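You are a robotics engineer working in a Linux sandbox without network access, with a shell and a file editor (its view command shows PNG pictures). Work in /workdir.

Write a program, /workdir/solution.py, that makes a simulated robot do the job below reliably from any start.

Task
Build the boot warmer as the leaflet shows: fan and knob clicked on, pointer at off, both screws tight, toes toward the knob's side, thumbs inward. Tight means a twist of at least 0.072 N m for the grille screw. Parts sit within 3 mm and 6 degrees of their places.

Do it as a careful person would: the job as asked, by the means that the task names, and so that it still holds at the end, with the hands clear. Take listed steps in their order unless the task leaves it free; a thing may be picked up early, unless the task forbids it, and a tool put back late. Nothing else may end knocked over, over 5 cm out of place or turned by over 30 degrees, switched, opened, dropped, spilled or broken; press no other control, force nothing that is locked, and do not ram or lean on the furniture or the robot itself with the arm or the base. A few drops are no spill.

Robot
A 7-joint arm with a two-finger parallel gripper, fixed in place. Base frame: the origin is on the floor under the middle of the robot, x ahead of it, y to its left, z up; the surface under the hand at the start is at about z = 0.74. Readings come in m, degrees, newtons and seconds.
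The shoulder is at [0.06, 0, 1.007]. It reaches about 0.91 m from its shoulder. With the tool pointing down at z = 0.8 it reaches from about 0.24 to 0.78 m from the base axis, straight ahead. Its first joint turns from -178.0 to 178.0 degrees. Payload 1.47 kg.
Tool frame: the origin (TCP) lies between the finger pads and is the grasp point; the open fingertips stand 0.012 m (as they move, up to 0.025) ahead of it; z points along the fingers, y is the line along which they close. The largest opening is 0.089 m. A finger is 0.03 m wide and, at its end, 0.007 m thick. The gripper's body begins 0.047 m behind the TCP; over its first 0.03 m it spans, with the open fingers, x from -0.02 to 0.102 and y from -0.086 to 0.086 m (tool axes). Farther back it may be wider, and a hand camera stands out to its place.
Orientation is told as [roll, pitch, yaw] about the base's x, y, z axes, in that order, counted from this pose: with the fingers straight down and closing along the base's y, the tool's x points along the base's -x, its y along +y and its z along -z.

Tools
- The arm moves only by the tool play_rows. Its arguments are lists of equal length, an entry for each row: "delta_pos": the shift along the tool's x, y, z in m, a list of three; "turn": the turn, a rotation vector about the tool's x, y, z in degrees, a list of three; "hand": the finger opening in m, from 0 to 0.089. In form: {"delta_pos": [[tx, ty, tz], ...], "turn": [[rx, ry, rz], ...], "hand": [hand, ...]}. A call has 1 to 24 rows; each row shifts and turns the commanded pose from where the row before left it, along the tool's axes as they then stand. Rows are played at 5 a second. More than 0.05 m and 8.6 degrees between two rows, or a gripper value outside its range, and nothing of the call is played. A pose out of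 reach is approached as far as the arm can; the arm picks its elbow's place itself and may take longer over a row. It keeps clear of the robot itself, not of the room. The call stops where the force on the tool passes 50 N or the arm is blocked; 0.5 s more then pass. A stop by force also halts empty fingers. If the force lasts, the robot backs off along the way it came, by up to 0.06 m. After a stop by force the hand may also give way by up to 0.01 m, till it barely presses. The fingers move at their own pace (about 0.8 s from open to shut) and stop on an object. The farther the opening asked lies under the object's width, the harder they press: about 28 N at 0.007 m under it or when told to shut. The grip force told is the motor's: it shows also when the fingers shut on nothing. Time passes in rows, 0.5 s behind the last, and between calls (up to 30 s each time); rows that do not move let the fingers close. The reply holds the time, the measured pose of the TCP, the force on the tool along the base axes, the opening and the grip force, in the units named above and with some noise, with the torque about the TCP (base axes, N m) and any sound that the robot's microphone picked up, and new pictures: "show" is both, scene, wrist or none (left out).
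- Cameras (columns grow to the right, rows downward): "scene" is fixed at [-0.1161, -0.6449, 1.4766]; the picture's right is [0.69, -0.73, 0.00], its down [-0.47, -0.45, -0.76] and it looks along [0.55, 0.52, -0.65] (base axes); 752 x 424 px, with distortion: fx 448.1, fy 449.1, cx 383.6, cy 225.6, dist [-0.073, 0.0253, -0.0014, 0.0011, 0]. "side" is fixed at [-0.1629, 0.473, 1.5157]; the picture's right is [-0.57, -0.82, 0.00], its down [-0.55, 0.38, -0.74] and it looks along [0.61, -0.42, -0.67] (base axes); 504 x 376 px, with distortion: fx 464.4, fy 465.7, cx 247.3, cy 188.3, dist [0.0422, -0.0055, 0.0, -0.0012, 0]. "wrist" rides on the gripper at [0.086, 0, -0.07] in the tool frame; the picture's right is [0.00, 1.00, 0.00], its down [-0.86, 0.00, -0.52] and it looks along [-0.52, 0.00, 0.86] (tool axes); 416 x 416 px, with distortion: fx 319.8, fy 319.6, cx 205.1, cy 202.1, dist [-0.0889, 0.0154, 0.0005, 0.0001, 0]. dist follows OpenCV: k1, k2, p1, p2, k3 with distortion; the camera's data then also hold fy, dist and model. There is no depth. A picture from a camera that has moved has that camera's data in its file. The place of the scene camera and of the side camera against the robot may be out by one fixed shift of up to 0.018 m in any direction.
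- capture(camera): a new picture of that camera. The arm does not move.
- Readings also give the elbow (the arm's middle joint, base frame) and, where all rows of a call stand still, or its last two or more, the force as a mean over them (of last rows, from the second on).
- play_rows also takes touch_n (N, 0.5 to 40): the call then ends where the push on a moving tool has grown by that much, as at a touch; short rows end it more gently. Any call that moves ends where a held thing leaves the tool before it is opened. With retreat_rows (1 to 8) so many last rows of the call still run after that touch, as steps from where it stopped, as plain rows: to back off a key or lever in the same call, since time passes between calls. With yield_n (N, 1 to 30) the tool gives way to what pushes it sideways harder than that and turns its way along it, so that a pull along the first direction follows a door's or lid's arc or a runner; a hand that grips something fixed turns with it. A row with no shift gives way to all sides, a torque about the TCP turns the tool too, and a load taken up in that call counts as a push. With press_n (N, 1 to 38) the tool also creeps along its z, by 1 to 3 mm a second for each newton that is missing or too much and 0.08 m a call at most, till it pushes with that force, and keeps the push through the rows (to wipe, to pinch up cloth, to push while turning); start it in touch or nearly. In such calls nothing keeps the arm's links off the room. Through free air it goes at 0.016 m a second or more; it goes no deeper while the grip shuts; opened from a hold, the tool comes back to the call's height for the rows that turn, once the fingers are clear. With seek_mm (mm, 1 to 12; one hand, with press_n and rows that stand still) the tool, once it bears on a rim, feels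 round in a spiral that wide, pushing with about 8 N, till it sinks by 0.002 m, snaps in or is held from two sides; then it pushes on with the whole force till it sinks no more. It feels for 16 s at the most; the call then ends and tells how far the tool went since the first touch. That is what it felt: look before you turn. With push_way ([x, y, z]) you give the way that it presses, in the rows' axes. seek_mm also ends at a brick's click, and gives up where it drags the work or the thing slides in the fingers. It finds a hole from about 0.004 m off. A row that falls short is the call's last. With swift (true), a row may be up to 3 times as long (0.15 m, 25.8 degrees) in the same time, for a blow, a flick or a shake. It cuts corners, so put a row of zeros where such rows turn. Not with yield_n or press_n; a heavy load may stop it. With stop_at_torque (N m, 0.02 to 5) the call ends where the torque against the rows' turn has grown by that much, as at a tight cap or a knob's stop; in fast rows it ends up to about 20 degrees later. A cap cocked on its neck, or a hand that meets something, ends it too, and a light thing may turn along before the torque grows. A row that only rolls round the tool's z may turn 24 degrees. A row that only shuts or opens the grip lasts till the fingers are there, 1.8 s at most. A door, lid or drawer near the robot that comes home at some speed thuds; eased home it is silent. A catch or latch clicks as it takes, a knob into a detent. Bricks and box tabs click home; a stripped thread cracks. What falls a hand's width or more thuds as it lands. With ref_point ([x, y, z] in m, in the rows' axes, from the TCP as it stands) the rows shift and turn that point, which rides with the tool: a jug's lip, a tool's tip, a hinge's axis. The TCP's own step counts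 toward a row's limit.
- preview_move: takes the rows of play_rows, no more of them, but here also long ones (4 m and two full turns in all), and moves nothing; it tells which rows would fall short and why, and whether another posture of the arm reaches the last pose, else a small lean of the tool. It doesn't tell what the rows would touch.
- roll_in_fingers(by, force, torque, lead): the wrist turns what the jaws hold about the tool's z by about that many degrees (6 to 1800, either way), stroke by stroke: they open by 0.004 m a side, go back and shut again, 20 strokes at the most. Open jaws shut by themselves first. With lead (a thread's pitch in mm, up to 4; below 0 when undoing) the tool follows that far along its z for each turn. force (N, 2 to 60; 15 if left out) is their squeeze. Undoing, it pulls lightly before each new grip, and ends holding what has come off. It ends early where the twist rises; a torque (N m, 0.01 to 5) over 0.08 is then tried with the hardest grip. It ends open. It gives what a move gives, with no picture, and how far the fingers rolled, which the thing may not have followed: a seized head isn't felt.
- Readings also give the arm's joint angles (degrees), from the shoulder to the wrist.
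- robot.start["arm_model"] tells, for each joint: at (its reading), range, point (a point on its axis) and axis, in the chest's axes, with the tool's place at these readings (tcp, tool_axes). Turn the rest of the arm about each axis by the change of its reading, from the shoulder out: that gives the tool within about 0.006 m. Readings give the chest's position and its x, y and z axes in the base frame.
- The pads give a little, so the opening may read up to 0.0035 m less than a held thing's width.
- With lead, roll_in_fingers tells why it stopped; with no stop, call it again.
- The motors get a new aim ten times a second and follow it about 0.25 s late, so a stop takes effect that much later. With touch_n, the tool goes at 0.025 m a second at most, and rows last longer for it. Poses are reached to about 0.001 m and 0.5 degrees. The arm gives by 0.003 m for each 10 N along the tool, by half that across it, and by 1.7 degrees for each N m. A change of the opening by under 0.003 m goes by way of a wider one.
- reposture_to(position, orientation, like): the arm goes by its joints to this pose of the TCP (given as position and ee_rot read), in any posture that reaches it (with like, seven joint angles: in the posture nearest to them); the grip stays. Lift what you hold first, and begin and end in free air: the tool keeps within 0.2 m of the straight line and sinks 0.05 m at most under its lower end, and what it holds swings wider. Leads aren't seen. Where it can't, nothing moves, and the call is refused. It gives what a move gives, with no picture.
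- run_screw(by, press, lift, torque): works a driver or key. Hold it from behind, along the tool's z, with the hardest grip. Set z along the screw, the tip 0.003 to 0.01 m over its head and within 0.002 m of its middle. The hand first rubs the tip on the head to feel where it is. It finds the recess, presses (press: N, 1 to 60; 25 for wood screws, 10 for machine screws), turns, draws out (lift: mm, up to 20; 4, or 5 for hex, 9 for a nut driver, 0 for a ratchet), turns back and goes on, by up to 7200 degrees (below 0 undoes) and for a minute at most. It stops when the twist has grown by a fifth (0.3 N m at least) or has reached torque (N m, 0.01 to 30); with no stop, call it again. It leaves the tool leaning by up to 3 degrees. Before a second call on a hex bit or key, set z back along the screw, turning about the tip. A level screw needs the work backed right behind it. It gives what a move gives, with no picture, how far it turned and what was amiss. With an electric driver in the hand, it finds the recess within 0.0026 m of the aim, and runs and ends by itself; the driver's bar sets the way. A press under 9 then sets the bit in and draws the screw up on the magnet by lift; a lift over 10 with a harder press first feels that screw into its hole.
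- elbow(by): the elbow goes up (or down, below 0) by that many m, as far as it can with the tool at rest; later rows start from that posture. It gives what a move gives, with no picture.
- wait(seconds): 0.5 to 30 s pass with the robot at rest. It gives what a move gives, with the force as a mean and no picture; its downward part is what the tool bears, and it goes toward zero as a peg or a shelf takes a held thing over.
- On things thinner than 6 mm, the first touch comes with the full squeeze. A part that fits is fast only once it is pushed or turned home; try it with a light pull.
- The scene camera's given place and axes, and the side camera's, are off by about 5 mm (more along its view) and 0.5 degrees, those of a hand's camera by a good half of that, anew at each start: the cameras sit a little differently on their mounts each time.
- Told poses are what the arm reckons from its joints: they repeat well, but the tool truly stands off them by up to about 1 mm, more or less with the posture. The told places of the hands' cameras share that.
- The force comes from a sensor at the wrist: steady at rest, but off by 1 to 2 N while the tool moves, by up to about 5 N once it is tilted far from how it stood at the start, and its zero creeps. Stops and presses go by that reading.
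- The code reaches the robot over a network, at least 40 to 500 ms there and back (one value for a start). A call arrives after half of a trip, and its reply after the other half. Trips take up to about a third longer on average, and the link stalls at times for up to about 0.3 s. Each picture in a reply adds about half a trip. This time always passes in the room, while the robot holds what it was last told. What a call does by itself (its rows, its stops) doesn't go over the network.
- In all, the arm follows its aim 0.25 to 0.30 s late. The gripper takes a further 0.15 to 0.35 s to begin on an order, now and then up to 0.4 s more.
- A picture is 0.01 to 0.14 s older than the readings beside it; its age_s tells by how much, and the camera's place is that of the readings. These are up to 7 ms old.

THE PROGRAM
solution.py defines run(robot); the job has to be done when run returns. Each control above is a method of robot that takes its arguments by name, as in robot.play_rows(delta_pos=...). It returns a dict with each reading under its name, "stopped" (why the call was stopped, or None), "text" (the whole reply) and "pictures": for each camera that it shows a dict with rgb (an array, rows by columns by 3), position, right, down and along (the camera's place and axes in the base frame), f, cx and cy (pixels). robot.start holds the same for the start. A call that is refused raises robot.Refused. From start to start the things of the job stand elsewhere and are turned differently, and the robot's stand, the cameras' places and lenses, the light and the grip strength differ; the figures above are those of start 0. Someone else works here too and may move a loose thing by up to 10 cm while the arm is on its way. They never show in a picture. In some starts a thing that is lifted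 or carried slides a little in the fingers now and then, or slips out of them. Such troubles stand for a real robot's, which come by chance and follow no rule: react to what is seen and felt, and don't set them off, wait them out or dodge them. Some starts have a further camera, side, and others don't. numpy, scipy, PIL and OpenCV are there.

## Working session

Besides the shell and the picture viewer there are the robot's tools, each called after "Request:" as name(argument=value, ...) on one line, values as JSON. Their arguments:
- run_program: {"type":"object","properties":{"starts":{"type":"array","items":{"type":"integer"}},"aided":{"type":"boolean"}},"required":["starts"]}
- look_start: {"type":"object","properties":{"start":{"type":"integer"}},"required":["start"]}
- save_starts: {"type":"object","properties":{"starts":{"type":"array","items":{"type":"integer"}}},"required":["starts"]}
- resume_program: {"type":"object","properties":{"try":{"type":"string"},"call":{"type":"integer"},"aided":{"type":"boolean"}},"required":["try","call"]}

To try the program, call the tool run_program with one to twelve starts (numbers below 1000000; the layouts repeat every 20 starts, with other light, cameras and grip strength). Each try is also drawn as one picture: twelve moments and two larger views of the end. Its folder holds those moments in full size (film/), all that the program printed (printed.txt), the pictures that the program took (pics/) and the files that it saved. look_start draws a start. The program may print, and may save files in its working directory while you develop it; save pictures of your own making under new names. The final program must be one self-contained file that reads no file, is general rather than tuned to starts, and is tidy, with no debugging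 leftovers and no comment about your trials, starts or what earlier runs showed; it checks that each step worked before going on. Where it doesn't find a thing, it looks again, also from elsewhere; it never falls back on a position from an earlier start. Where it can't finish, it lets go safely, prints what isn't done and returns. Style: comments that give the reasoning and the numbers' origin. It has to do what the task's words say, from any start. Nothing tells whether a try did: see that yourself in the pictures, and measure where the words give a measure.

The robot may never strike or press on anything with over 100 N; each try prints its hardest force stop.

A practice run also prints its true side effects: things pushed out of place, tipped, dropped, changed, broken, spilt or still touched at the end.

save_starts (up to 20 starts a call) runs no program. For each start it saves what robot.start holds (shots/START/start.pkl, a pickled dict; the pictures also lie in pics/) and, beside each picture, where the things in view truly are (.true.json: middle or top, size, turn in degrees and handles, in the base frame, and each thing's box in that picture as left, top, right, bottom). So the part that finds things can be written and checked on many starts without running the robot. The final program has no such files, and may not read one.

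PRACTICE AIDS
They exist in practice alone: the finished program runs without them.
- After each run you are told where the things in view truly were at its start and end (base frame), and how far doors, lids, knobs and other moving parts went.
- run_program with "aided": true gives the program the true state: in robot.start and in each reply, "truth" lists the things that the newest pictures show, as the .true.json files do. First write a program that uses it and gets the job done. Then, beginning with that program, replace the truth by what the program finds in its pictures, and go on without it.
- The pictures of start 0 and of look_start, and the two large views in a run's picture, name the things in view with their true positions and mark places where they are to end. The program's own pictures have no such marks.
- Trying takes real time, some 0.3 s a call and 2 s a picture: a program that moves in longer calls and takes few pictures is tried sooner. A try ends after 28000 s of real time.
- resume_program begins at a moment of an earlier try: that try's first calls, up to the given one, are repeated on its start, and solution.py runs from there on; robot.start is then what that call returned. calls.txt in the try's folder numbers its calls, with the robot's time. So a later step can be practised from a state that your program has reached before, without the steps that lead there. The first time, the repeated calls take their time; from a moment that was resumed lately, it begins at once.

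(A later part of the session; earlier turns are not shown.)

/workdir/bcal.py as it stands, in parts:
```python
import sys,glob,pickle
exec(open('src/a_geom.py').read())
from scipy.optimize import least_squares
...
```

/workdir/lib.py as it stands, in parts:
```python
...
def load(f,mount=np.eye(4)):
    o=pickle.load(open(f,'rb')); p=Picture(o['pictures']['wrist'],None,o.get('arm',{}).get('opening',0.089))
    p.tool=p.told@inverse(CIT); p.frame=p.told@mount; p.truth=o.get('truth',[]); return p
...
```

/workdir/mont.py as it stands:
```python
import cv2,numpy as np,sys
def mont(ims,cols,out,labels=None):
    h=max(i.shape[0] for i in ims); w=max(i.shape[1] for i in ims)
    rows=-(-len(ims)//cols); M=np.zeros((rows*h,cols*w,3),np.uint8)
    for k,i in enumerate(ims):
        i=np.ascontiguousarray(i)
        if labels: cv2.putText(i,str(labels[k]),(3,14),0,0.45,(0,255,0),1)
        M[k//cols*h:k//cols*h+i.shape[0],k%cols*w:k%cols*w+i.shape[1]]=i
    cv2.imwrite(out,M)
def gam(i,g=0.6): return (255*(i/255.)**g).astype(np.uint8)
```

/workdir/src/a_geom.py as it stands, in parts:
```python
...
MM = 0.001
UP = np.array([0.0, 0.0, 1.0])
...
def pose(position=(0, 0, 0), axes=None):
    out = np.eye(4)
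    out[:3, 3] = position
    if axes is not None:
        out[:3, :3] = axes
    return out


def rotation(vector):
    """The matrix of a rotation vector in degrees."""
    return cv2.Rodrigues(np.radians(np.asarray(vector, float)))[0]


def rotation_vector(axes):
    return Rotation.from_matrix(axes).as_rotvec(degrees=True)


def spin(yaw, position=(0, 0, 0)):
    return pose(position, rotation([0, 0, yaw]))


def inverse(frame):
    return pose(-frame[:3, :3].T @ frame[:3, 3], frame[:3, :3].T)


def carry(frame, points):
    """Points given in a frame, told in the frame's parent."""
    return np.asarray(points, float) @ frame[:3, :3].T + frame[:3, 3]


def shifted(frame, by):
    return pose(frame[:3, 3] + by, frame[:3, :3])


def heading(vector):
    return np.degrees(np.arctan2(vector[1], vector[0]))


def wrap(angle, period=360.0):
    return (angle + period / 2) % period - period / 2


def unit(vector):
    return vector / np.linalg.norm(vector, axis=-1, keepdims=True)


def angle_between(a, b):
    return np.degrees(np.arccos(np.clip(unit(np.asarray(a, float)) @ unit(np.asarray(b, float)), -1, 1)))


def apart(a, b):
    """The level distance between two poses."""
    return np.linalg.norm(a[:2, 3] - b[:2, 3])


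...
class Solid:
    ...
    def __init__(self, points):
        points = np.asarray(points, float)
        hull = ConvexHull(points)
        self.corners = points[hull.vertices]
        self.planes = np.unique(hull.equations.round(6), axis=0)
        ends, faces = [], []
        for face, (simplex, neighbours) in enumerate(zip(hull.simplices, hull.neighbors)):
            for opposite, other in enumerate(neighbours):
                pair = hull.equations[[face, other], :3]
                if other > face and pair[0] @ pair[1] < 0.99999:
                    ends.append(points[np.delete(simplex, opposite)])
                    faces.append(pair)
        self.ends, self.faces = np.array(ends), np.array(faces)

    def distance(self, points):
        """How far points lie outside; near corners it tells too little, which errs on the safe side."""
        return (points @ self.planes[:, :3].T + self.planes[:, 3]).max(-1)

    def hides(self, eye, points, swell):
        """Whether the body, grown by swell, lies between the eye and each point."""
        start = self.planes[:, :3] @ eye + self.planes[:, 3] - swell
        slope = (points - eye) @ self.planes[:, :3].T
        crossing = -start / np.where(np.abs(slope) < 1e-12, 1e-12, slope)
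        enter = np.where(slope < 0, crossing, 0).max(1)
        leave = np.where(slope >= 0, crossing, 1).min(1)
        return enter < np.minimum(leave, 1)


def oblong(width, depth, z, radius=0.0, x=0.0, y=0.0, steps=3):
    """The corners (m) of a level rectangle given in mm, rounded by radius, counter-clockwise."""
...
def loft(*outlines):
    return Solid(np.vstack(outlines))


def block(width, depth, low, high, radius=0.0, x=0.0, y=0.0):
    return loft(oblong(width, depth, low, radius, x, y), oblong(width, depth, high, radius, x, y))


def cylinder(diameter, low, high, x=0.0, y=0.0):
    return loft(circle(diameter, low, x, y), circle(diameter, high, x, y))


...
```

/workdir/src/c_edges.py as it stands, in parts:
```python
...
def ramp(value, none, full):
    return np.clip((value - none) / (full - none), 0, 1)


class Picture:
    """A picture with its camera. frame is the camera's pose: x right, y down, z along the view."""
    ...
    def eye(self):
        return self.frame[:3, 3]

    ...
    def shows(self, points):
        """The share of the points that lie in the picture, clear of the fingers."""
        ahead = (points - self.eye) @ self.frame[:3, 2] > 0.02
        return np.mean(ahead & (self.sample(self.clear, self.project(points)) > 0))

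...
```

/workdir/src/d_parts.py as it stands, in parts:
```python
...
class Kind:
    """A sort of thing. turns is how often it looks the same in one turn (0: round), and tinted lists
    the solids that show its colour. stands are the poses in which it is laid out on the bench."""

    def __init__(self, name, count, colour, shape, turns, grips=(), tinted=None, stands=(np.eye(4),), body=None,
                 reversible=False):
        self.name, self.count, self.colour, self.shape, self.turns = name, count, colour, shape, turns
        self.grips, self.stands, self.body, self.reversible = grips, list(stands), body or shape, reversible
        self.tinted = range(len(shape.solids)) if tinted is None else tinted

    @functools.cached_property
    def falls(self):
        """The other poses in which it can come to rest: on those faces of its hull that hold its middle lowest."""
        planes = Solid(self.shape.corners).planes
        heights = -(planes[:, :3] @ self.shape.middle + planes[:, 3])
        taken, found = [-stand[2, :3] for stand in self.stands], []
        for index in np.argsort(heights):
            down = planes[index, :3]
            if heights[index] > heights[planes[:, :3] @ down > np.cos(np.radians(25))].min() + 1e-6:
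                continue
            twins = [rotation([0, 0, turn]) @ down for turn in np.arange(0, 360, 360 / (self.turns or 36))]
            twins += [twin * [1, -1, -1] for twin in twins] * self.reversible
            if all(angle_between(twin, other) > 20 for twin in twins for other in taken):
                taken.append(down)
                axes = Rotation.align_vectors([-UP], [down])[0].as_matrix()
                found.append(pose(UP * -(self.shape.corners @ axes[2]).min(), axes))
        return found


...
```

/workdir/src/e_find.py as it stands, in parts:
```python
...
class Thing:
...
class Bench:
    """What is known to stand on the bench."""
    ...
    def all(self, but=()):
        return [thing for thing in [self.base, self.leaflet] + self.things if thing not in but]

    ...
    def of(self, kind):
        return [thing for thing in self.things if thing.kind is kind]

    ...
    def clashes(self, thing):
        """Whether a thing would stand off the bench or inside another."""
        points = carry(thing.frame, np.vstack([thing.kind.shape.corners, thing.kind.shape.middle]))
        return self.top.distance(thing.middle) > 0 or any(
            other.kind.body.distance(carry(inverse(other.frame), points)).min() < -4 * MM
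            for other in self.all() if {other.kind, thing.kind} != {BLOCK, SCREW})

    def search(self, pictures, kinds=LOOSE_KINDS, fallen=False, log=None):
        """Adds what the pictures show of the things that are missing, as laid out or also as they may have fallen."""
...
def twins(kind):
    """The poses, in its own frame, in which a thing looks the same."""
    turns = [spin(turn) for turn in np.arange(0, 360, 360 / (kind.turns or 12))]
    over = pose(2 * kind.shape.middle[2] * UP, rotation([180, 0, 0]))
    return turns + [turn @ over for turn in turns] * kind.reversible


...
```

View /workdir/v/a.png

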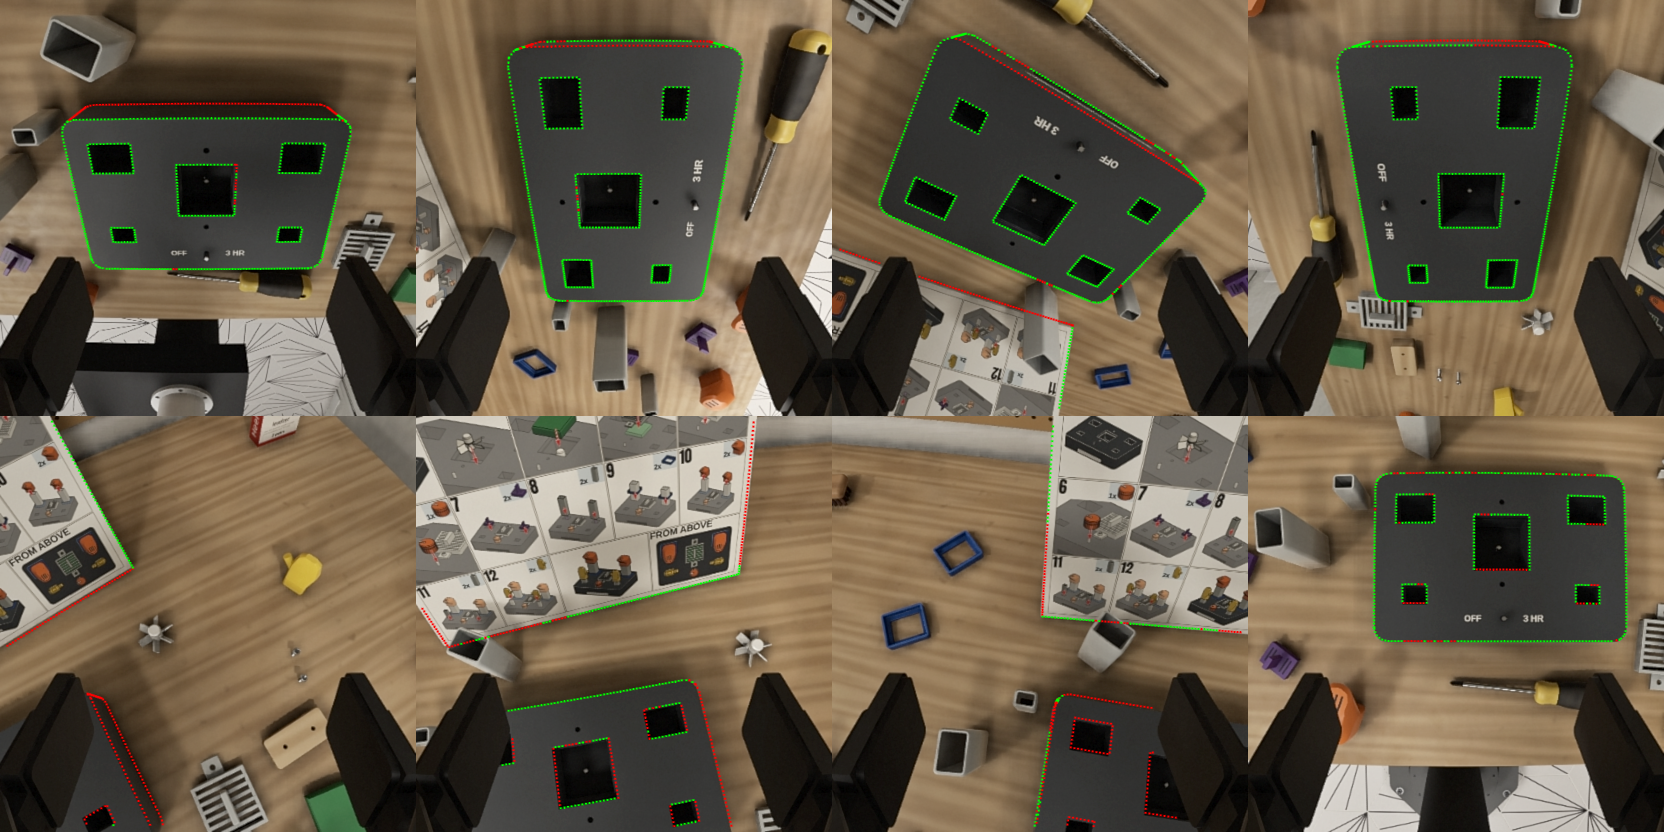

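```bash
cd /workdir; cat > t2.py <<'E'
from lib import *
NM={'fan grille':'grille','grille screw':'screw','timer knob':'knob'}
for s in (4,7,11,15):
    M,B,Lf=pickle.load(open(f'runs/029_start{s}/cal.p','rb'))
    S=[load(f,M) for f in sorted(glob.glob(f'runs/029_start{s}/s??.pkl'))]; Bv=[load(f,M) for f in sorted(glob.glob(f'runs/029_start{s}/b?.pkl'))]
    out=[]
    for i,p in enumerate(S+Bv):
        if p.shows(carry(B,BASE.shape.corners))>.3:
            F,sh=fit(BASE.shape,B,[p],np.eye(6)[[0,1,2,5]]); out.append((i,((inverse(B)@F)[:3,3]*1000).round(1).tolist()))
    print(s,out)
    t=time.time(); b=Bench(B,Lf,S); log=[]; b.search(S+Bv,log=log); print('  time',round(time.time()-t,1))
    T={(NM.get(t['name'],t['name']),tuple(t['centre'])):t for p in S+Bv for t in p.truth}
    for k in LOOSE_KINDS:
        o=[]
        for th,ok in log:
            if th.kind is k and (ok or not any(np.linalg.norm(th.middle-x.middle)<.006 for x in b.of(k))):
                c=[(np.linalg.norm(th.middle-np.array(q[1])),t) for q,t in T.items() if q[0]==k.name]; d,t=min(c,key=lambda a:a[0]) if c else (9,None)
                if ok: o.append(f"OK {th.score:.2f} {th.note[0]:.2f}/{th.note[1]:.2f} d={d*1000:.1f}"+(f" y={wrap(heading(th.frame[:,0])-t['yaw'],360/k.turns):.0f}" if t and k.turns else ''))
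                elif sum(x[0]=='n' for x in o)<1: o.append(f"no {th.score:.2f} d={d*1000:.0f}")
        print('  ',k.name,o)
E
python t2.py
```

```text
4 [(1, [0.3, -0.8, -0.5]), (2, [-0.2, 0.0, -0.1]), (3, [-0.8, 0.8, -0.5]), (11, [-0.0, -0.1, -0.1]), (12, [0.1, 0.1, -0.2]), (13, [-0.2, -0.0, -0.0]), (14, [-0.1, -0.0, 0.3])]
  time 19.1
   boot nozzle ['OK 0.88 0.92/0.85 d=0.8 y=0', 'OK 0.82 0.86/0.78 d=0.7 y=0', 'no 0.39 d=9']
   glove nozzle ['OK 0.79 0.77/0.81 d=1.6 y=0', 'OK 0.75 0.72/0.78 d=0.8 y=-0', 'no 0.66 d=13']
   screwdriver ['OK 0.64 0.59/0.71 d=9000.0', 'no 0.40 d=9000']
   filter pad ['OK 0.88 0.84/0.92 d=0.3 y=-0']
   drip collar ['OK 0.71 0.78/0.65 d=0.5 y=-0', 'OK 0.61 0.59/0.64 d=2.0 y=0', 'no 0.42 d=6']
   scent pod ['OK 0.75 0.70/0.81 d=1.1 y=1', 'OK 0.73 0.61/0.89 d=0.9 y=-1', 'no 0.42 d=7']
   knob ['OK 0.85 0.89/0.81 d=0.8 y=0']
   boot tube ['OK 0.79 0.77/0.81 d=2.0 y=-0', 'OK 0.71 0.83/0.62 d=1.5 y=1', 'no 0.44 d=720']
   grille ['OK 0.84 0.84/0.85 d=0.9 y=-1', 'no 0.55 d=7']
   fan wheel ['OK 0.82 0.87/0.76 d=0.4 y=-1', 'no 0.31 d=9']
   glove tube ['OK 0.73 0.81/0.67 d=1.2 y=0', 'OK 0.69 0.79/0.61 d=1.0 y=-1', 'no 0.34 d=1006']
   wooden block ['OK 0.78 0.83/0.74 d=9000.0', 'no 0.22 d=9000']
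   screw ['OK 0.71 0.82/0.62 d=0.3', 'OK 0.57 0.67/0.49 d=1.3', 'no 0.39 d=262']
7 [(1, [2.1, -1.0, -2.5]), (2, [0.8, -0.5, 0.0]), (3, [1.2, 2.0, -0.6]), (6, [-0.9, 1.5, 0.3]), (7, [-0.9, -0.0, 0.3]), (8, [1.0, -1.2, -1.2]), (9, [2.1, -1.6, -3.0]), (11, [0.0, -0.0, 0.2]), (12, [0.2, 0.0, 0.2]), (13, [-0.0, -0.0, 0.0]), (14, [0.1, 0.0, -0.5])]
  time 17.8
   boot nozzle ['OK 0.77 0.74/0.81 d=2.2 y=-1', 'OK 0.76 0.72/0.80 d=0.3 y=-1', 'no 0.44 d=13']
   glove nozzle ['OK 0.76 0.71/0.82 d=2.5 y=1', 'OK 0.76 0.69/0.83 d=2.4 y=1', 'no 0.71 d=12']
   screwdriver ['OK 0.62 0.51/0.77 d=9000.0', 'no 0.38 d=9000']
   filter pad ['OK 0.74 0.59/0.93 d=1.7 y=0']
   drip collar ['OK 0.64 0.68/0.61 d=1.7 y=-0', 'OK 0.55 0.56/0.54 d=1.2 y=-0', 'no 0.36 d=8']
   scent pod ['OK 0.76 0.66/0.88 d=2.0 y=1', 'OK 0.67 0.52/0.86 d=1.3 y=3', 'no 0.54 d=5']
   knob ['OK 0.84 0.87/0.82 d=1.6 y=-3']
   boot tube ['OK 0.75 0.82/0.70 d=1.1 y=1', 'OK 0.64 0.64/0.63 d=0.4 y=-1', 'no 0.44 d=6']
   grille ['OK 0.71 0.62/0.82 d=2.0 y=0', 'no 0.32 d=7']
   fan wheel ['OK 0.71 0.66/0.77 d=1.5 y=-0', 'no 0.35 d=11']
   glove tube ['OK 0.74 0.78/0.70 d=1.2 y=-2', 'OK 0.56 0.66/0.48 d=1.3 y=-0', 'no 0.32 d=7']
   wooden block ['OK 0.51 0.48/0.53 d=9000.0', 'no 0.24 d=9000']
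   screw ['OK 0.62 0.65/0.59 d=2.8', 'OK 0.50 0.71/0.35 d=74.5', 'no 0.37 d=80']
11 [(2, [0.2, -0.2, 0.8]), (3, [-0.3, -0.4, 0.3]), (6, [-0.0, -1.5, -0.1]), (7, [1.1, -1.0, 0.5]), (11, [-0.1, 0.1, 0.6]), (12, [-0.1, 0.1, -0.5]), (13, [0.0, 0.0, -0.3]), (14, [-0.4, 0.1, 0.4])]
  time 18.0
   boot nozzle ['OK 0.86 0.92/0.80 d=0.8 y=-0', 'OK 0.85 0.85/0.85 d=2.1 y=0', 'no 0.42 d=16']
   glove nozzle ['OK 0.83 0.78/0.88 d=1.2 y=-1', 'OK 0.81 0.77/0.85 d=1.2 y=0', 'no 0.67 d=13']
   screwdriver ['OK 0.59 0.52/0.67 d=9000.0', 'no 0.34 d=9000']
   filter pad ['OK 0.86 0.79/0.93 d=1.1 y=1', 'no 0.30 d=6']
   drip collar ['OK 0.74 0.74/0.75 d=1.4 y=-0', 'OK 0.68 0.71/0.65 d=1.2 y=0', 'no 0.10 d=47']
   scent pod ['OK 0.85 0.80/0.89 d=2.0 y=1', 'OK 0.75 0.67/0.84 d=1.6 y=0', 'no 0.27 d=12']
   knob ['OK 0.82 0.85/0.80 d=9000.0']
   boot tube ['OK 0.71 0.77/0.66 d=1.4 y=1', 'OK 0.70 0.72/0.68 d=1.6 y=-0', 'no 0.41 d=7']
   grille ['OK 0.83 0.78/0.89 d=0.8 y=1', 'no 0.20 d=544']
   fan wheel ['OK 0.84 0.86/0.81 d=2.0 y=-0', 'no 0.30 d=9']
   glove tube ['OK 0.64 0.72/0.57 d=1.7 y=2', 'OK 0.62 0.75/0.51 d=1.9 y=1', 'no 0.23 d=26']
   wooden block ['OK 0.70 0.71/0.68 d=9000.0', 'no 0.28 d=9000']
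   screw ['OK 0.75 0.79/0.71 d=1.3', 'OK 0.59 0.64/0.55 d=211.7', 'no 0.34 d=300']
15 [(1, [1.4, -1.9, -1.3]), (2, [0.2, -1.0, -0.1]), (3, [0.4, 0.6, 0.6]), (11, [0.0, -0.2, -0.3]), (12, [-0.0, 0.1, 0.0]), (13, [0.1, -0.2, 0.3]), (14, [0.0, 0.0, -0.1])]
  time 18.7
   boot nozzle ['OK 0.89 0.95/0.83 d=0.3 y=-1', 'OK 0.70 0.60/0.82 d=1.0 y=-2', 'no 0.39 d=7']
   glove nozzle ['OK 0.84 0.82/0.86 d=1.1 y=-0', 'OK 0.77 0.72/0.82 d=0.7 y=0', 'no 0.67 d=14']
   screwdriver ['OK 0.67 0.61/0.74 d=9000.0', 'no 0.36 d=9000']
   filter pad ['OK 0.76 0.64/0.90 d=0.8 y=-0', 'no 0.25 d=8']
   drip collar ['OK 0.63 0.63/0.63 d=2.4 y=-1', 'OK 0.62 0.60/0.65 d=1.8 y=-1']
   scent pod ['OK 0.66 0.57/0.76 d=1.1 y=-1', 'OK 0.60 0.51/0.71 d=2.1 y=-0', 'no 0.40 d=9']
   knob ['OK 0.92 1.00/0.85 d=0.6 y=-1']
   boot tube ['OK 0.77 0.74/0.80 d=1.7 y=-1', 'OK 0.66 0.59/0.73 d=1.6 y=-1', 'no 0.30 d=8']
   grille ['OK 0.78 0.71/0.85 d=0.6 y=-1', 'no 0.41 d=629']
   fan wheel ['OK 0.76 0.73/0.79 d=1.4 y=-0', 'no 0.36 d=411']
   glove tube ['OK 0.58 0.68/0.50 d=779.0 y=-21', 'OK 0.55 0.65/0.46 d=1.2 y=-0', 'no 0.55 d=1']
   wooden block ['OK 0.66 0.61/0.71 d=9000.0', 'no 0.35 d=9000']
   screw ['OK 0.64 0.65/0.62 d=33.5', 'OK 0.62 0.62/0.61 d=2.0', 'no 0.55 d=975']
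```

```bash
cd /workdir; python - <<'E'
s=open('src/a_geom.py').read()
s=s.replace('''        self.corners = points[hull.vertices]
''','''        self.corners, self.triangles = points[hull.vertices], points[hull.simplices]
''')
s=s.replace('''    def hides(self, eye, points, swell):''','''    def surface(self, spacing):
        """Points all over the body, about spacing apart."""
        points = [self.corners]
        for a, b, c in self.triangles:
            count = int(np.ceil(1.5 * max(np.linalg.norm([b - a, c - a, c - b], axis=1)) / spacing))
            s, t = (grid.ravel() for grid in np.meshgrid(*[np.linspace(0, 1, count + 1)] * 2))
            points.append((a + np.outer(s, b - a) + np.outer(t, c - a))[s + t < 1.001])
        points = np.vstack(points)
        kept = np.unique(np.round(points / spacing).astype(int), axis=0, return_index=True)[1]
        return np.vstack([self.corners, points[kept]])

    def hides(self, eye, points, swell):''')
open('src/a_geom.py','w').write(s)
s=open('src/c_edges.py').read()
s=s.replace('''    def distance(self, points):
        return np.min''','''    @functools.cached_property
    def skin(self):
        return np.vstack([solid.surface(np.clip(self.radius / 10, 2 * MM, 5 * MM)) for solid in self.solids])

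    def distance(self, points):
        return np.min''')
open('src/c_edges.py','w').write(s)
s=open('src/e_find.py').read()
s=s.replace('''        """Whether a thing would stand off the bench or inside another."""''','''        """Whether a thing would stand out of the arm's reach, off the bench or inside another."""''')
s=s.replace('''        return self.top.distance(thing.middle) > 0 or any(''','''        return np.linalg.norm(thing.middle - SHOULDER) > 0.96 or self.top.distance(thing.middle) > 0 or any(''')
open('src/e_find.py','w').write(s)
E
cat > src/b0_hand.py <<'E'
# ---------------------------------------------------------------- the hand's shape
# Sizes are in mm in the tool frame, from the robot's description and from pictures of the hand.

SHOULDER = np.array([0.06, 0.0, 1.007])
WIDE_OPEN = 0.089
CAMERA = np.array([0.086, 0.0, -0.07])
CAMERA_VIEW = np.array([-0.517, 0.0, 0.856])
PAD_HALF_WIDTH, PAD_LENGTH, PALM = 15 * MM, 42 * MM, -46.5 * MM
BODY = [block(42, 108, -80, -46.5), cylinder(88, -250, -77), block(48, 44, -112, -66, x=84), block(60, 40, -150, -88, x=50)]


def tip_depth(opening):
    """How far the fingertips stand ahead of the TCP. They ride on 55 mm links: 12 mm open, 25 mm shut."""
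    return 0.012 + 0.055 * (np.sqrt(1 - ((opening / 2 - 0.009) / 0.055) ** 2) - 0.7643)


@functools.cache
def fingers_at(millimetres):
    half, tip = millimetres / 2, tip_depth(millimetres * MM) / MM
    pads = [solid for side in (-1, 1) for solid in (block(30, 7, tip - 42, tip, y=side * (half + 3.5)),
                                                    block(30, 14, tip - 42, tip - 7, y=side * (half + 7.5)))]
    links = [loft(oblong(22, 17, tip - 40, y=side * (half + 10)), oblong(22, 17, tip - 54, y=side * (half + 10)),
                  oblong(22, 1, tip - 72, y=side * (half + 41)), oblong(22, 1, tip - 84, y=side * (half + 41)),
                  oblong(22, 14, -62, y=side * 20)) for side in (-1, 1)]
    return pads, links


def finger_solids(opening):
    return sum(fingers_at(round(opening / MM)), [])


@functools.cache
def hand_points(millimetres):
    """Points all over the hand, and for each the room that it needs for being sparse and less well known."""
    pads, links = fingers_at(millimetres)
    groups = [(np.vstack([solid.surface(spacing * MM) for solid in solids]), extra * MM)
              for solids, spacing, extra in [(pads, 3, 0), (links, 6, 1), (BODY[:1], 6, 0), (BODY[1:], 12, 6)]]
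    return np.vstack([points for points, _ in groups]), np.concatenate([np.full(len(points), extra) for points, extra in groups])
E
cat > src/f_arm.py <<'E'
# ---------------------------------------------------------------- the arm

DOWN = np.diag([-1.0, 1.0, -1.0])  # the tool's axes at roll, pitch and yaw 0


def tool_axes(yaw, tilt=0.0):
    """The tool with its camera toward yaw, and its fingers swung that way by tilt from straight down."""
    return rotation([0, 0, yaw + 180]) @ DOWN @ rotation([0, tilt, 0])


def azimuth(point):
    return heading(np.asarray(point) - SHOULDER)


def blend(one, other, share):
    """The pose a share of the way from one pose to another."""
    turn = rotation_vector(one[:3, :3].T @ other[:3, :3])
    return pose(one[:3, 3] + share * (other[:3, 3] - one[:3, 3]), one[:3, :3] @ rotation(share * turn))


def gap_between(one, other):
    """The distance and the angle between two poses."""
    return np.linalg.norm(one[:3, 3] - other[:3, 3]), np.linalg.norm(rotation_vector(one[:3, :3].T @ other[:3, :3]))


class Chain:
    """The arm's kinematics, from the robot's own model."""

    def __init__(self, start):
        model = start["arm_model"]
        chest = pose(start["chest position"], np.array(start["chest axes"]).T)
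        self.at, self.limits = np.array(model["at"]), np.array(model["range"])
        self.points, self.axes = carry(chest, model["point"]), unit(np.array(model["axis"]) @ chest[:3, :3].T)
        self.tool = chest @ pose(model["tcp"], Rotation.from_matrix(np.array(model["tool_axes"]).T).as_matrix())

    def forward(self, joints):
        """The tool's pose, and each joint's point and axis."""
        moved, points, axes = np.eye(4), [], []
        for point, axis, change in zip(self.points, self.axes, joints - self.at):
            points.append(moved[:3, :3] @ point + moved[:3, 3])
            axes.append(moved[:3, :3] @ axis)
            turn = rotation(axis * change)
            moved = moved @ pose(point - turn @ point, turn)
        return moved @ self.tool, np.array(points), np.array(axes)

    def solve(self, tool):
        """Joint angles for a pose, with the elbow up and clear of the joints' ends, or None."""
        wrist = carry(tool, [0, 0, -0.247])
        if np.linalg.norm(wrist - SHOULDER) > 0.725:  # upper arm, forearm and the wrist's offset together
            return None
        facing = azimuth(wrist)
        roll = wrap(facing - heading(np.cross(UP, tool[:3, 1])))
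        # The third joint stays at 0, unless swinging the elbow out is what keeps the last joint off its end.
        for swing in (0, 35, -35) if abs(roll) > 140 else (0,):
            joints, free = np.array([facing - swing, 10, swing, 95, 0, 65, roll], float), [0, 1, 3, 4, 5, 6]
            for _ in range(30):
                reached, points, axes = self.forward(joints)
                turn = cv2.Rodrigues(tool[:3, :3] @ reached[:3, :3].T)[0].ravel()
                miss = np.r_[tool[:3, 3] - reached[:3, 3], 0.3 * turn]
                if np.linalg.norm(miss) < 1e-4:
                    joints[6] = wrap(joints[6])
                    # The elbow is straight at 23 degrees.
                    if joints[3] > 40 and np.all(np.abs(joints - self.limits.mean(1)) < np.ptp(self.limits, axis=1) / 2 - 12):
                        return joints
                    break
                slopes = np.vstack([np.cross(axes, reached[:3, 3] - points).T, 0.3 * axes.T])[:, free]
                step = slopes.T @ np.linalg.solve(slopes @ slopes.T + 1e-4 * np.eye(6), miss)
                joints[free] += np.degrees(step) * min(1, 0.4 / np.abs(step).max())
        return None

    def links(self, joints):
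        """Points along the forearm and the wrist, which are about 0.11 m thick."""
        points = self.forward(joints)[1]
        flange = points[6] + unit(points[6] - self.forward(joints)[0][:3, 3]) * 0.097
        return np.vstack([np.linspace(points[3], points[5], 9), np.linspace(points[5], flange, 3)])


def strain(joints):
    """How awkward a posture is: a wrist rolled far, an elbow nearly straight or swung out, a wrist nearly in line."""
    return (ramp(abs(joints[6]), 110, 165) + 2 * ramp(joints[3], 60, 40) + ramp(abs(joints[2]), 0, 20)
            + ramp(abs(joints[5]), 25, 5) + ramp(abs(joints[4]), 60, 110))


class Arm:
    """The robot's controls. aim is the commanded pose, which the rows count from, and tool is the measured one."""

    def __init__(self, robot):
        self.robot, self.chain = robot, Chain(robot.start)
        self.mount = np.eye(4)  # the hand camera's true pose against its told one
        self.note(robot.start)
        self.aim, self.hand = self.tool, min(self.opening, WIDE_OPEN)
        self.heard = ""

    def note(self, reply):
        self.reply = reply
        self.tool = pose(reply["position"], Rotation.from_euler("xyz", reply["ee_rot"], degrees=True).as_matrix() @ DOWN)
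        self.opening, self.joints = reply["opening"], np.array(reply["joint angles"])

    def look(self):
        picture = Picture(self.robot.capture(camera="wrist")["pictures"]["wrist"], self.tool, self.opening)
        picture.frame = picture.told @ self.mount
        return picture

    def move(self, goal, touch=None, stride=0.04, rest=0):
        """Goes straight to a pose, stopping where the push grows by touch N. Tells whether it got there."""
        start = self.aim
        length, angle = gap_between(start, goal)
        count = int(max(1, np.ceil(length / stride), np.ceil(angle / 8)))
        poses = [blend(start, goal, min(row / count, 1)) for row in range(count + rest + 1)]
        steps = [inverse(before) @ after for before, after in zip(poses, poses[1:])]
        for first in range(0, len(steps), 24):
            rows = steps[first:first + 24]
            self.note(self.robot.play_rows(delta_pos=[row[:3, 3].tolist() for row in rows],
                                           turn=[rotation_vector(row[:3, :3]).tolist() for row in rows],
                                           hand=[float(self.hand)] * len(rows), **({"touch_n": touch} if touch else {})))
            self.heard += "".join(line for line in self.reply["text"].split("\n") if line.startswith("heard"))
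            if self.reply["stopped"]:
                self.aim = self.tool
                if "on the row's line" in self.reply["text"] and length > MM:
                    share = (self.tool[:3, 3] - start[:3, 3]) @ (goal[:3, 3] - start[:3, 3]) / length ** 2
                    self.aim = blend(start, goal, share)
                return False
        length, angle = gap_between(self.tool, goal)
        arrived = length < 6 * MM and angle < 3
        self.aim = goal if arrived else self.tool
        return arrived

    def grip(self, opening):
        self.hand = float(np.clip(opening, 0, WIDE_OPEN))
        self.move(self.aim, rest=2)

    def swing(self, goal, joints):
        """Goes by the joints to a pose in free air. Tells whether it got there."""
        angles = Rotation.from_matrix(goal[:3, :3] @ DOWN).as_euler("xyz", degrees=True)
        try:
            self.note(self.robot.reposture_to(position=goal[:3, 3].tolist(), orientation=angles.tolist(), like=joints.tolist()))
        except self.robot.Refused:
            return False
        arrived = not self.reply["stopped"] and gap_between(self.tool, goal)[0] < 6 * MM
        self.aim = goal if arrived else self.tool
        return arrived
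E
cat > src/g_plan.py <<'E'
# ---------------------------------------------------------------- room, grasps and paths

FAR = 0.03  # more room than this makes no difference
SQUEEZE = 9 * MM  # asked this far under a thing's width, the fingers press their hardest


def room(points, extra, things):
    """The least room between points, each of which needs some extra, and the bench or the things."""
    least = min(FAR, np.min(points[:, 2] - extra) - TABLE)
    extra = np.broadcast_to(extra, len(points))
    middle = points.mean(0)
    span = np.linalg.norm(points - middle, axis=1).max() + extra.max()
    for thing in things:
        body = thing.kind.body
        centre = carry(thing.frame, body.middle)
        if np.linalg.norm(centre - middle) < span + body.radius + least:
            near = np.linalg.norm(points - centre, axis=1) < body.radius + least + extra
            if near.any():
                least = min(least, np.min(body.distance(carry(inverse(thing.frame), points[near])) - extra[near]))
    return least


def hand_room(tool, opening, things):
    points, extra = hand_points(round(opening / MM))
    return room(carry(tool, points), extra, things)


class Grasp:
    """A way to hold a thing: hold is the thing's pose in the tool frame."""

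    def __init__(self, grip, hold, cost):
        self.width, self.hold, self.cost = grip.width, hold, cost
        self.gap = 6 * MM  # between each pad and the thing as the hand comes down

    def tool(self, frame):
        return frame @ inverse(self.hold)

    @property
    def opening(self):
        return min(self.width + 2 * self.gap, WIDE_OPEN)


def grasps(kind, frame, floor=None, tilts=(0, 15, -15, 30, -30, 40, -40, 50, -50, 60, -60)):
    """Families of grasps on a thing where it rests, the best first. A family shares the tool's direction.

    floor is the least height over the thing's foot that the fingers may come to.
    """
    families = []
    sideways, deep = (grid.ravel() for grid in np.meshgrid(np.arange(-12, 12.1, 1.5) * MM, np.arange(-50, 50.1, 1.5) * MM))
    for grip, side in itertools.product(kind.grips, (1, -1)):
        closing = side * frame[:3, :3] @ grip.axis
        if abs(closing[2]) > 0.35:
            continue
        steepest = unit(-UP + closing * closing[2])
        centre, tip = grip.face.mean(0), tip_depth(grip.width)
        for tilt in tilts:
            axes = frame[:3, :3].T @ np.stack([np.cross(closing, steepest), closing, steepest], 1) @ rotation([0, tilt, 0])
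            face, skin = (grip.face - centre) @ axes, (kind.shape.skin - centre) @ axes
            # Each choice sets the middle of the fingertips' ends sideways and deep from the middle of the face.
            ends = np.stack([sideways, 0 * deep, deep], 1)
            corners = np.array([[x, y, 0] for x in (-PAD_HALF_WIDTH, PAD_HALF_WIDTH) for y in (-1, 1)]) * [1, grip.width / 2 + 0.013, 1]
            lowest = centre + (ends[:, None] + corners) @ axes.T
            usable = carry(frame, lowest)[..., 2].min(1) > carry(frame, kind.shape.corners)[:, 2].min() + 2.4 * MM
            if floor is not None:
                usable &= lowest[..., 2].min(1) > floor
            ends = ends[usable]
            across, short = face[:, 0] - ends[:, :1], ends[:, 2:] - face[:, 2]
            touched = (np.abs(across) < PAD_HALF_WIDTH - MM) & (short > 0) & (short < PAD_LENGTH - 4 * MM)
            full = min(1, 2 * PAD_HALF_WIDTH / grip.size[0]) * min(1, 0.036 / grip.size[1])
            cover = np.minimum(touched.mean(1) / full, 1)
            ends, touched, cover = (values[cover > 0.25] for values in (ends, touched, cover))
            # Whatever stands out beyond the faces must miss the fingers, and everything must miss the palm.
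            across, short = skin[:, 0] - ends[:, :1], ends[:, 2:] - skin[:, 2]
            struck = (np.abs(skin[:, 1]) > grip.width / 2 + 1.2 * MM) & (np.abs(across) < PAD_HALF_WIDTH + 2 * MM) & (short > -2 * MM)
            struck |= (across > -0.025) & (short > tip - PALM - 4 * MM)
            patch = centre + (touched @ face / touched.sum(1, keepdims=True)) @ axes.T
            # Best is much of the pads on the faces, over the thing's axis, low down, and with the tool upright.
            cost = (grip.cost + abs(tilt) / 12 + 4 * (1 - cover) + np.linalg.norm((patch - centre)[:, :2], axis=1) / 0.005
                    + np.abs(ends[:, 0]) / 0.02 + patch[:, 2] / 0.05 + 0.15 * np.maximum(ends[:, 2] - face[:, 2].max(), 0) / MM)
            order = [index for index in np.argsort(cost) if not struck[index].any()]
            if order:
                families.append([Grasp(grip, inverse(pose(centre + axes @ (ends[index] - tip * UP), axes)), cost[index])
                                 for index in order[:60]])
    return sorted(families, key=lambda family: family[0].cost)


def backed(tool, by):
    return tool @ pose(-by * UP)


def raised(tool, by):
    return shifted(tool, by * UP)


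class Planner:
    """Chooses grasps and paths that keep the hand, the arm and what it holds clear of the things on the bench."""

    LOOK = 0.085  # the last look at a thing is from this far behind the grasp

    def __init__(self, chain, bench):
        self.chain, self.bench = chain, bench

    def reach_cost(self, tools, things):
        """How awkward the arm is in a run of poses; infinite if it cannot take them in one posture, or has no room."""
        solved = []
        for tool in tools:
            joints = self.chain.solve(tool)
            if joints is None or room(self.chain.links(joints), 0.06, things) < 0.005:
                return np.inf
            solved.append(joints)
        return max(map(strain, solved)) if np.ptp(solved, axis=0).max() < 70 else np.inf

    def pick_room(self, grasp, frame, things):
        """The hand's room on its way in and up. Sets the grasp's gap to share the room between both sides of the fingers."""
        tool, best = grasp.tool(frame), (-np.inf, 0)
        for gap in (6 * MM, 4.5 * MM, 3 * MM):
            least = hand_room(tool, min(grasp.width + 2 * gap, WIDE_OPEN), things)
            if least > best[0] + 0.5 * MM:
                best = (least, gap)
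            if least > 2.3 * MM or least < -4 * MM:
                break
        least, grasp.gap = best
        for way in [backed(tool, by) for by in (0.015, 0.035, 0.06, self.LOOK)] + [raised(tool, by) for by in (0.02, 0.05)]:
            if least > 0:
                least = min(least, hand_room(way, grasp.opening, things))
        return least

    def lowest(self, grasp, goal, slack, things):
        """How far above a goal a held thing must be let go for the hand to have room, and that room."""
        for short in np.arange(0, slack + MM / 2, MM):
            least = hand_room(raised(grasp.tool(goal), short), grasp.width + 6 * MM, things)
            if least > 1.2 * MM or least < short - slack - 8 * MM:
                break
        for by in (0.02, 0.045, 0.08):
            if least > 0:
                least = min(least, hand_room(raised(grasp.tool(goal), short + by), grasp.width + 6 * MM, things))
        return short, least

    def transfer(self, thing, goals, slack=0.0, floor=None, ignore=(), bound=np.inf):
        """The best grasp that takes a thing to one of the goals: (cost, grasp, goal, how far above it to let go)."""
        things, best = self.bench.all(but=(thing, *ignore)), (bound, None, None, 0)
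        for family in grasps(thing.kind, thing.frame, floor):
            if family[0].cost >= best[0]:
                break
            ends = [(goal, family[0].tool(goal)) for goal in goals]
            ends = [(goal, tool, angle_between(tool[:3, 2], -UP)) for goal, tool in ends]
            if min(tilt for _, _, tilt in ends) > 61:
                continue
            tool = family[0].tool(thing.frame)
            pick_cost = self.reach_cost([tool, backed(tool, self.LOOK), raised(tool, 0.05)], things)
            place_costs, failures = {}, 0
            for grasp in family:
                if grasp.cost + pick_cost >= best[0] or failures > 25:
                    break
                least = self.pick_room(grasp, thing.frame, things)
                if least < 1.5 * MM:
                    failures += 1 if least > -12 * MM else 6
                    continue
                cost = grasp.cost + pick_cost + 2 * ramp(least, 2.4 * MM, 1.5 * MM) + ramp(grasp.gap, 6 * MM, 3 * MM)
                for index, (goal, end, tilt) in enumerate(ends):
                    if tilt > 61 or cost + tilt / 15 + place_costs.get(index, 0) >= best[0]:
                        continue
                    short, least = self.lowest(grasp, goal, slack, things)
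                    if least > 1.0 * MM:
                        if index not in place_costs:
                            place_costs[index] = self.reach_cost([end, raised(end, 0.1)], things)
                        total = cost + tilt / 15 + place_costs[index] + short / 0.01 + ramp(least, 3 * MM, MM)
                        if total < best[0]:
                            best = (total, grasp, goal, short)
        return best

    def has_room(self, tool, joints, opening, load, margin):
        """Whether hand, arm and load (points in the tool frame, or None) keep a margin from everything."""
        things = self.bench.all()
        return (hand_room(tool, opening, things) > margin and room(self.chain.links(joints), 0.06, things) > 0
                and (load is None or room(carry(tool, load), 0, things) > margin))

    def line_is_free(self, start, end, opening, load, margin):
        """Whether a straight move has room. Its first 20 mm only need to be no worse than touching."""
        length, angle = gap_between(start, end)
        things = self.bench.all()
        for share in np.linspace(0, 1, 2 + int(length / 0.015 + angle / 6))[1:]:
            tool, needed = blend(start, end, share), margin if share * length > 0.02 else 0
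            if hand_room(tool, opening, things) < needed or (load is not None and room(carry(tool, load), 0, things) < needed):
                return False
        return True

    def aloft(self, tool, opening, load):
        """Poses above a pose, with their joint angles, that can be reached from it in a straight line; the nearest first.

        In them the hand and its load are above the tallest loose part, wherever that may have been put meanwhile.
        """
        points = hand_points(round(opening / MM))[0]
        low = carry(tool, points if load is None else np.vstack([points, load]))[:, 2].min()
        inward = unit((SHOULDER - tool[:3, 3]) * [1, 1, 0])
        own, found = self.chain.solve(tool), []
        for more in (0, 0.05, 0.1, 0.17):
            for pull in (0, 0.03, 0.07, 0.12, 0.2):
                above = shifted(tool, (max(TABLE + 0.135 - low, 0) + more) * UP + pull * inward)
                joints = self.chain.solve(above)
                if joints is not None and (own is None or np.abs(joints - own).max() < 80) \
                        and self.has_room(above, joints, opening, load, 0.018) \
                        and self.line_is_free(tool, above, opening, load, MM):
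                    found.append((above, joints))
                    break
        return found

    def swing_is_free(self, start, end, opening, load):
        for share in np.linspace(0, 1, 3 + int(np.abs(end - start).max() / 4))[1:-1]:
            joints = start + share * (end - start)
            if not self.has_room(self.chain.forward(joints)[0], joints, opening, load, 0.015):
                return False
        return True

    def routes(self, tool, joints, goal, opening, load):
        """Lists of (pose, joints) from above the tool to above the goal: straight over, or by a pose near the robot."""
        starts, ends = self.aloft(tool, opening, load), self.aloft(goal, opening, load)
        if starts and gap_between(starts[0][0], tool)[0] < MM:
            starts[0] = (tool, joints)
        pairs = sorted(itertools.product(range(len(starts)), range(len(ends))), key=sum)
        for first, last in pairs:
            if self.swing_is_free(starts[first][1], ends[last][1], opening, load):
                yield [starts[first], ends[last]]
        for first, last in pairs:
            facing = (azimuth(tool[:3, 3]) + azimuth(goal[:3, 3])) / 2
            via = pose(SHOULDER + spin(facing)[:3, 0] * 0.42 + 0.1 * UP, tool_axes(facing))
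            stops = [starts[first], (via, self.chain.solve(via)), ends[last]]
            if all(self.swing_is_free(one[1], other[1], opening, load) for one, other in zip(stops, stops[1:])):
                yield stops
E
cat > src/h_steps.py <<'E'
# ---------------------------------------------------------------- the leaflet's steps

class Seat:
    """A part's place on the base, in mm from the middle of its top: where the foot ends up and where it first meets
    its mate, which way it is turned, and by how much it may drop home where the hand cannot follow it."""

    def __init__(self, kind, at, foot, entry, yaw=0, slack=0, floor=None, clicks=False):
        self.kind, self.frame = kind, spin(yaw, np.array([*at, foot]) * MM)
        self.depth, self.slack, self.clicks = (entry - foot) * MM, slack * MM, clicks
        self.floor = None if floor is None else floor * MM  # the fingers must stay so high over the foot
        self.thing = None

    def goals(self, base):
        same = twins(SCREW if self.kind is FAN else self.kind)  # the fan may go on at any turn
        return [base @ self.frame @ twin for twin in same]


def leaflet_steps():
    """The seats in the leaflet's order. A screw's seat is where it stands on its thread, before it is turned."""
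    return [Seat(FAN, POCKET, -35, -20, clicks=True), Seat(FILTER, POCKET, -8, 0, floor=9.2), Seat(GRILLE, POCKET, 0, 8),
            *[Seat(SCREW, at, -6.7, 4, floor=12.5) for at in SCREW_HOLES],
            Seat(KNOB, KNOB_SHAFT, 0, 12, clicks=True),  # its pointer is then toward -x, where OFF is printed
            *[Seat(POD, at, -31, 0, slack=12, floor=21) for at in BOOT_SOCKETS],
            *[Seat(BOOT_TUBE, at, -19, 0, floor=21) for at in BOOT_SOCKETS],
            *[Seat(COLLAR, at, 0, 91, slack=26) for at in BOOT_SOCKETS],
            *[Seat(BOOT, at, 72, 91) for at in BOOT_SOCKETS],
            *[Seat(GLOVE_TUBE, at, -22, 0, floor=24) for at in GLOVE_SOCKETS],
            *[Seat(GLOVE, at, 27, 43, yaw) for at, yaw in zip(GLOVE_SOCKETS, (0, 180))]]
E
cat > t3.py <<'E'
from lib import *
for s in map(int,sys.argv[1:]):
    M,B,Lf=pickle.load(open(f'runs/029_start{s}/cal.p','rb'))
    S=[load(f,M) for f in sorted(glob.glob(f'runs/029_start{s}/[sb]*.pkl'))]
    b=Bench(B,Lf,S)
    import os
    if os.path.exists(f'runs/029_start{s}/things.p'): b.things=[Thing(next(k for k in LOOSE_KINDS if k.name==n),F) for n,F in pickle.load(open(f'runs/029_start{s}/things.p','rb'))]
    else: b.search(S); pickle.dump([(t.kind.name,t.frame) for t in b.things],open(f'runs/029_start{s}/things.p','wb'))
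    ch=Chain(pickle.load(open(f'shots/{s}/start.pkl','rb'))); P=Planner(ch,b); print('start',s)
    for seat in leaflet_steps():
        t0=time.time(); c=[(P.transfer(t,seat.goals(B),seat.slack,seat.floor),t) for t in b.of(seat.kind) if not t.fitted]
        (cost,g,goal,short),t=min(c,key=lambda a:a[0][0]); r=np.linalg.norm((t.frame[:3,3]-SHOULDER)[:2])
        if g is None: print('  ',seat.kind.name,'NONE r',r.round(2),round(time.time()-t0,1)); goal=seat.goals(B)[0]
        else:
            T=inverse(g.hold); t1=time.time(); load_=carry(g.hold,seat.kind.shape.skin); a=raised(g.tool(t.frame),0.03); b.things.remove(t)
            rt=next(P.routes(a,ch.solve(a),raised(g.tool(goal),seat.depth+.012),g.width,load_),None); b.things.append(t)
            print('  ',seat.kind.name,f'r {r:.2f} cost {cost:.1f} w {g.width*1e3:.0f} gap {g.gap*1e3:.1f} tilt {angle_between(T[:3,2],-UP):.0f} tips',(carry(T,[0,0,tip_depth(g.width)])*1e3).round(1),f'short {short*1e3:.0f} q7 {ch.solve(g.tool(t.frame))[6]:.0f} {ch.solve(g.tool(goal))[6]:.0f} t {t1-t0:.1f} {time.time()-t1:.1f}',rt and len(rt))
        t.frame=goal; t.fitted=True
E
python t3.py 11 15
```

```text
start 11
   fan wheel r 0.53 cost 1.0 w 16 gap 6.0 tilt 0 tips [ 0.   0.  13.5] short 0 q7 -95 -17 t 0.7 0.4 2
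   filter pad r 0.63 cost 3.0 w 58 gap 6.0 tilt 0 tips [-0. -0. 10.] short 0 q7 54 73 t 0.3 0.3 2
   grille NONE r 0.84 0.5
   screw r 0.51 cost 0.9 w 9 gap 6.0 tilt 0 tips [-0.  -7.5 14.8] short 0 q7 -75 -18 t 16.1 0.4 2
   screw r 0.69 cost 1.7 w 9 gap 6.0 tilt 0 tips [ 3.8 -6.5 14.8] short 0 q7 65 -15 t 8.4 0.4 2
   knob r 0.65 cost 0.6 w 32 gap 6.0 tilt 0 tips [ 0.7 -1.3  3. ] short 0 q7 106 -49 t 0.9 0.5 2
   scent pod r 0.31 cost 2.5 w 6 gap 6.0 tilt 0 tips [ 0. -0. 23.] short 10 q7 -48 -7 t 30.7 0.5 2
   scent pod r 0.31 cost 2.5 w 6 gap 6.0 tilt 0 tips [-0. -0. 23.] short 10 q7 -95 -24 t 15.9 0.5 2
   boot tube r 0.53 cost 1.7 w 30 gap 6.0 tilt 0 tips [-0.   0.  46.5] short 0 q7 16 83 t 2.2 0.4 2
   boot tube r 0.47 cost 1.3 w 40 gap 6.0 tilt 0 tips [ 0.  -0.  46.5] short 0 q7 -60 -24 t 0.6 0.4 2
   drip collar r 0.55 cost 4.2 w 50 gap 6.0 tilt 0 tips [ 0. -0.  5.] short 19 q7 42 83 t 55.2 0.3 2
   drip collar r 0.55 cost 4.2 w 50 gap 6.0 tilt 0 tips [ 0. -0.  5.] short 19 q7 30 66 t 30.5 0.3 2
   boot nozzle r 0.44 cost 1.5 w 47 gap 6.0 tilt 0 tips [-0.  -1.   9.5] short 0 q7 13 -7 t 2.6 0.3 2
   boot nozzle r 0.63 cost 2.3 w 47 gap 6.0 tilt 0 tips [-0.  -1.   9.5] short 0 q7 -1 156 t 0.5 0.5 2
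   glove tube r 0.41 cost 7.5 w 19 gap 6.0 tilt 30 tips [-0.8  0.  37. ] short 0 q7 3 49 t 32.5 0.4 2
   glove tube r 0.54 cost 4.2 w 25 gap 6.0 tilt 15 tips [-0.  -1.  28.6] short 0 q7 -90 137 t 5.5 0.8 2
   glove nozzle r 0.74 cost 7.2 w 52 gap 6.0 tilt 15 tips [ 7.2  1.4 37.7] short 0 q7 21 -14 t 12.8 0.3 2
   glove nozzle r 0.75 cost 8.1 w 26 gap 6.0 tilt 30 tips [ 1.5  0.  10.2] short 0 q7 -68 105 t 9.9 0.8 2
start 15
   fan wheel r 0.68 cost 1.1 w 16 gap 6.0 tilt 0 tips [ 0.   0.  13.5] short 0 q7 -58 85 t 0.7 0.5 2
   filter pad r 0.49 cost 3.0 w 58 gap 6.0 tilt 0 tips [-0. -0. 10.] short 0 q7 -36 85 t 0.2 0.3 2
   grille r 0.48 cost 1.4 w 8 gap 6.0 tilt 0 tips [-0.  -0.  14.5] short 0 q7 -27 -5 t 0.4 0.4 2
   screw r 0.67 cost 0.9 w 9 gap 6.0 tilt 0 tips [ 0.   7.5 14.8] short 0 q7 62 -6 t 14.6 0.4 2
   screw r 0.63 cost 0.9 w 9 gap 6.0 tilt 0 tips [ 0.  -7.5 14.8] short 0 q7 41 -5 t 10.6 0.5 2
   knob r 0.71 cost 3.6 w 32 gap 6.0 tilt 15 tips [-4.3  7.5  6.6] short 0 q7 -53 -58 t 2.8 0.3 2
   scent pod r 0.57 cost 2.5 w 6 gap 6.0 tilt 0 tips [-0. -0. 23.] short 10 q7 -39 5 t 45.4 0.4 2
   scent pod r 0.44 cost 2.5 w 6 gap 6.0 tilt 0 tips [-0. -0. 23.] short 10 q7 65 -14 t 17.9 0.4 2
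   boot tube r 0.66 cost 1.3 w 40 gap 6.0 tilt 0 tips [ 0.  -0.  46.5] short 0 q7 33 5 t 1.4 0.4 2
   boot tube r 0.55 cost 1.3 w 40 gap 6.0 tilt 0 tips [-0.  -0.  46.5] short 0 q7 -77 -14 t 0.4 0.4 2
   drip collar r 0.72 cost 8.3 w 58 gap 6.0 tilt 15 tips [-0.  -4.2  7.6] short 19 q7 -6 8 t 6.9 0.3 2
   drip collar NONE r 0.82 0.1
   boot nozzle r 0.49 cost 1.5 w 47 gap 6.0 tilt 0 tips [ 0.  -1.   9.5] short 0 q7 -85 5 t 1.4 0.3 2
   boot nozzle r 0.35 cost 2.0 w 47 gap 6.0 tilt 0 tips [ 0.  -1.   9.5] short 0 q7 -136 -14 t 0.7 0.5 2
   glove tube r 0.59 cost 7.5 w 19 gap 6.0 tilt 30 tips [-0.8  0.  37. ] short 0 q7 -53 55 t 47.2 0.8 2
   glove tube r 0.57 cost 4.7 w 25 gap 6.0 tilt 15 tips [-0.   1.  28.6] short 0 q7 85 151 t 11.8 0.5 2
   glove nozzle r 0.41 cost 5.2 w 52 gap 6.0 tilt 0 tips [ 7.2  0.  37.5] short 0 q7 116 5 t 15.9 0.3 2
   glove nozzle r 0.77 cost 10.2 w 52 gap 6.0 tilt 30 tips [ 7.2 -2.8 38.2] short 0 q7 54 -55 t 3.1 0.4 2
```

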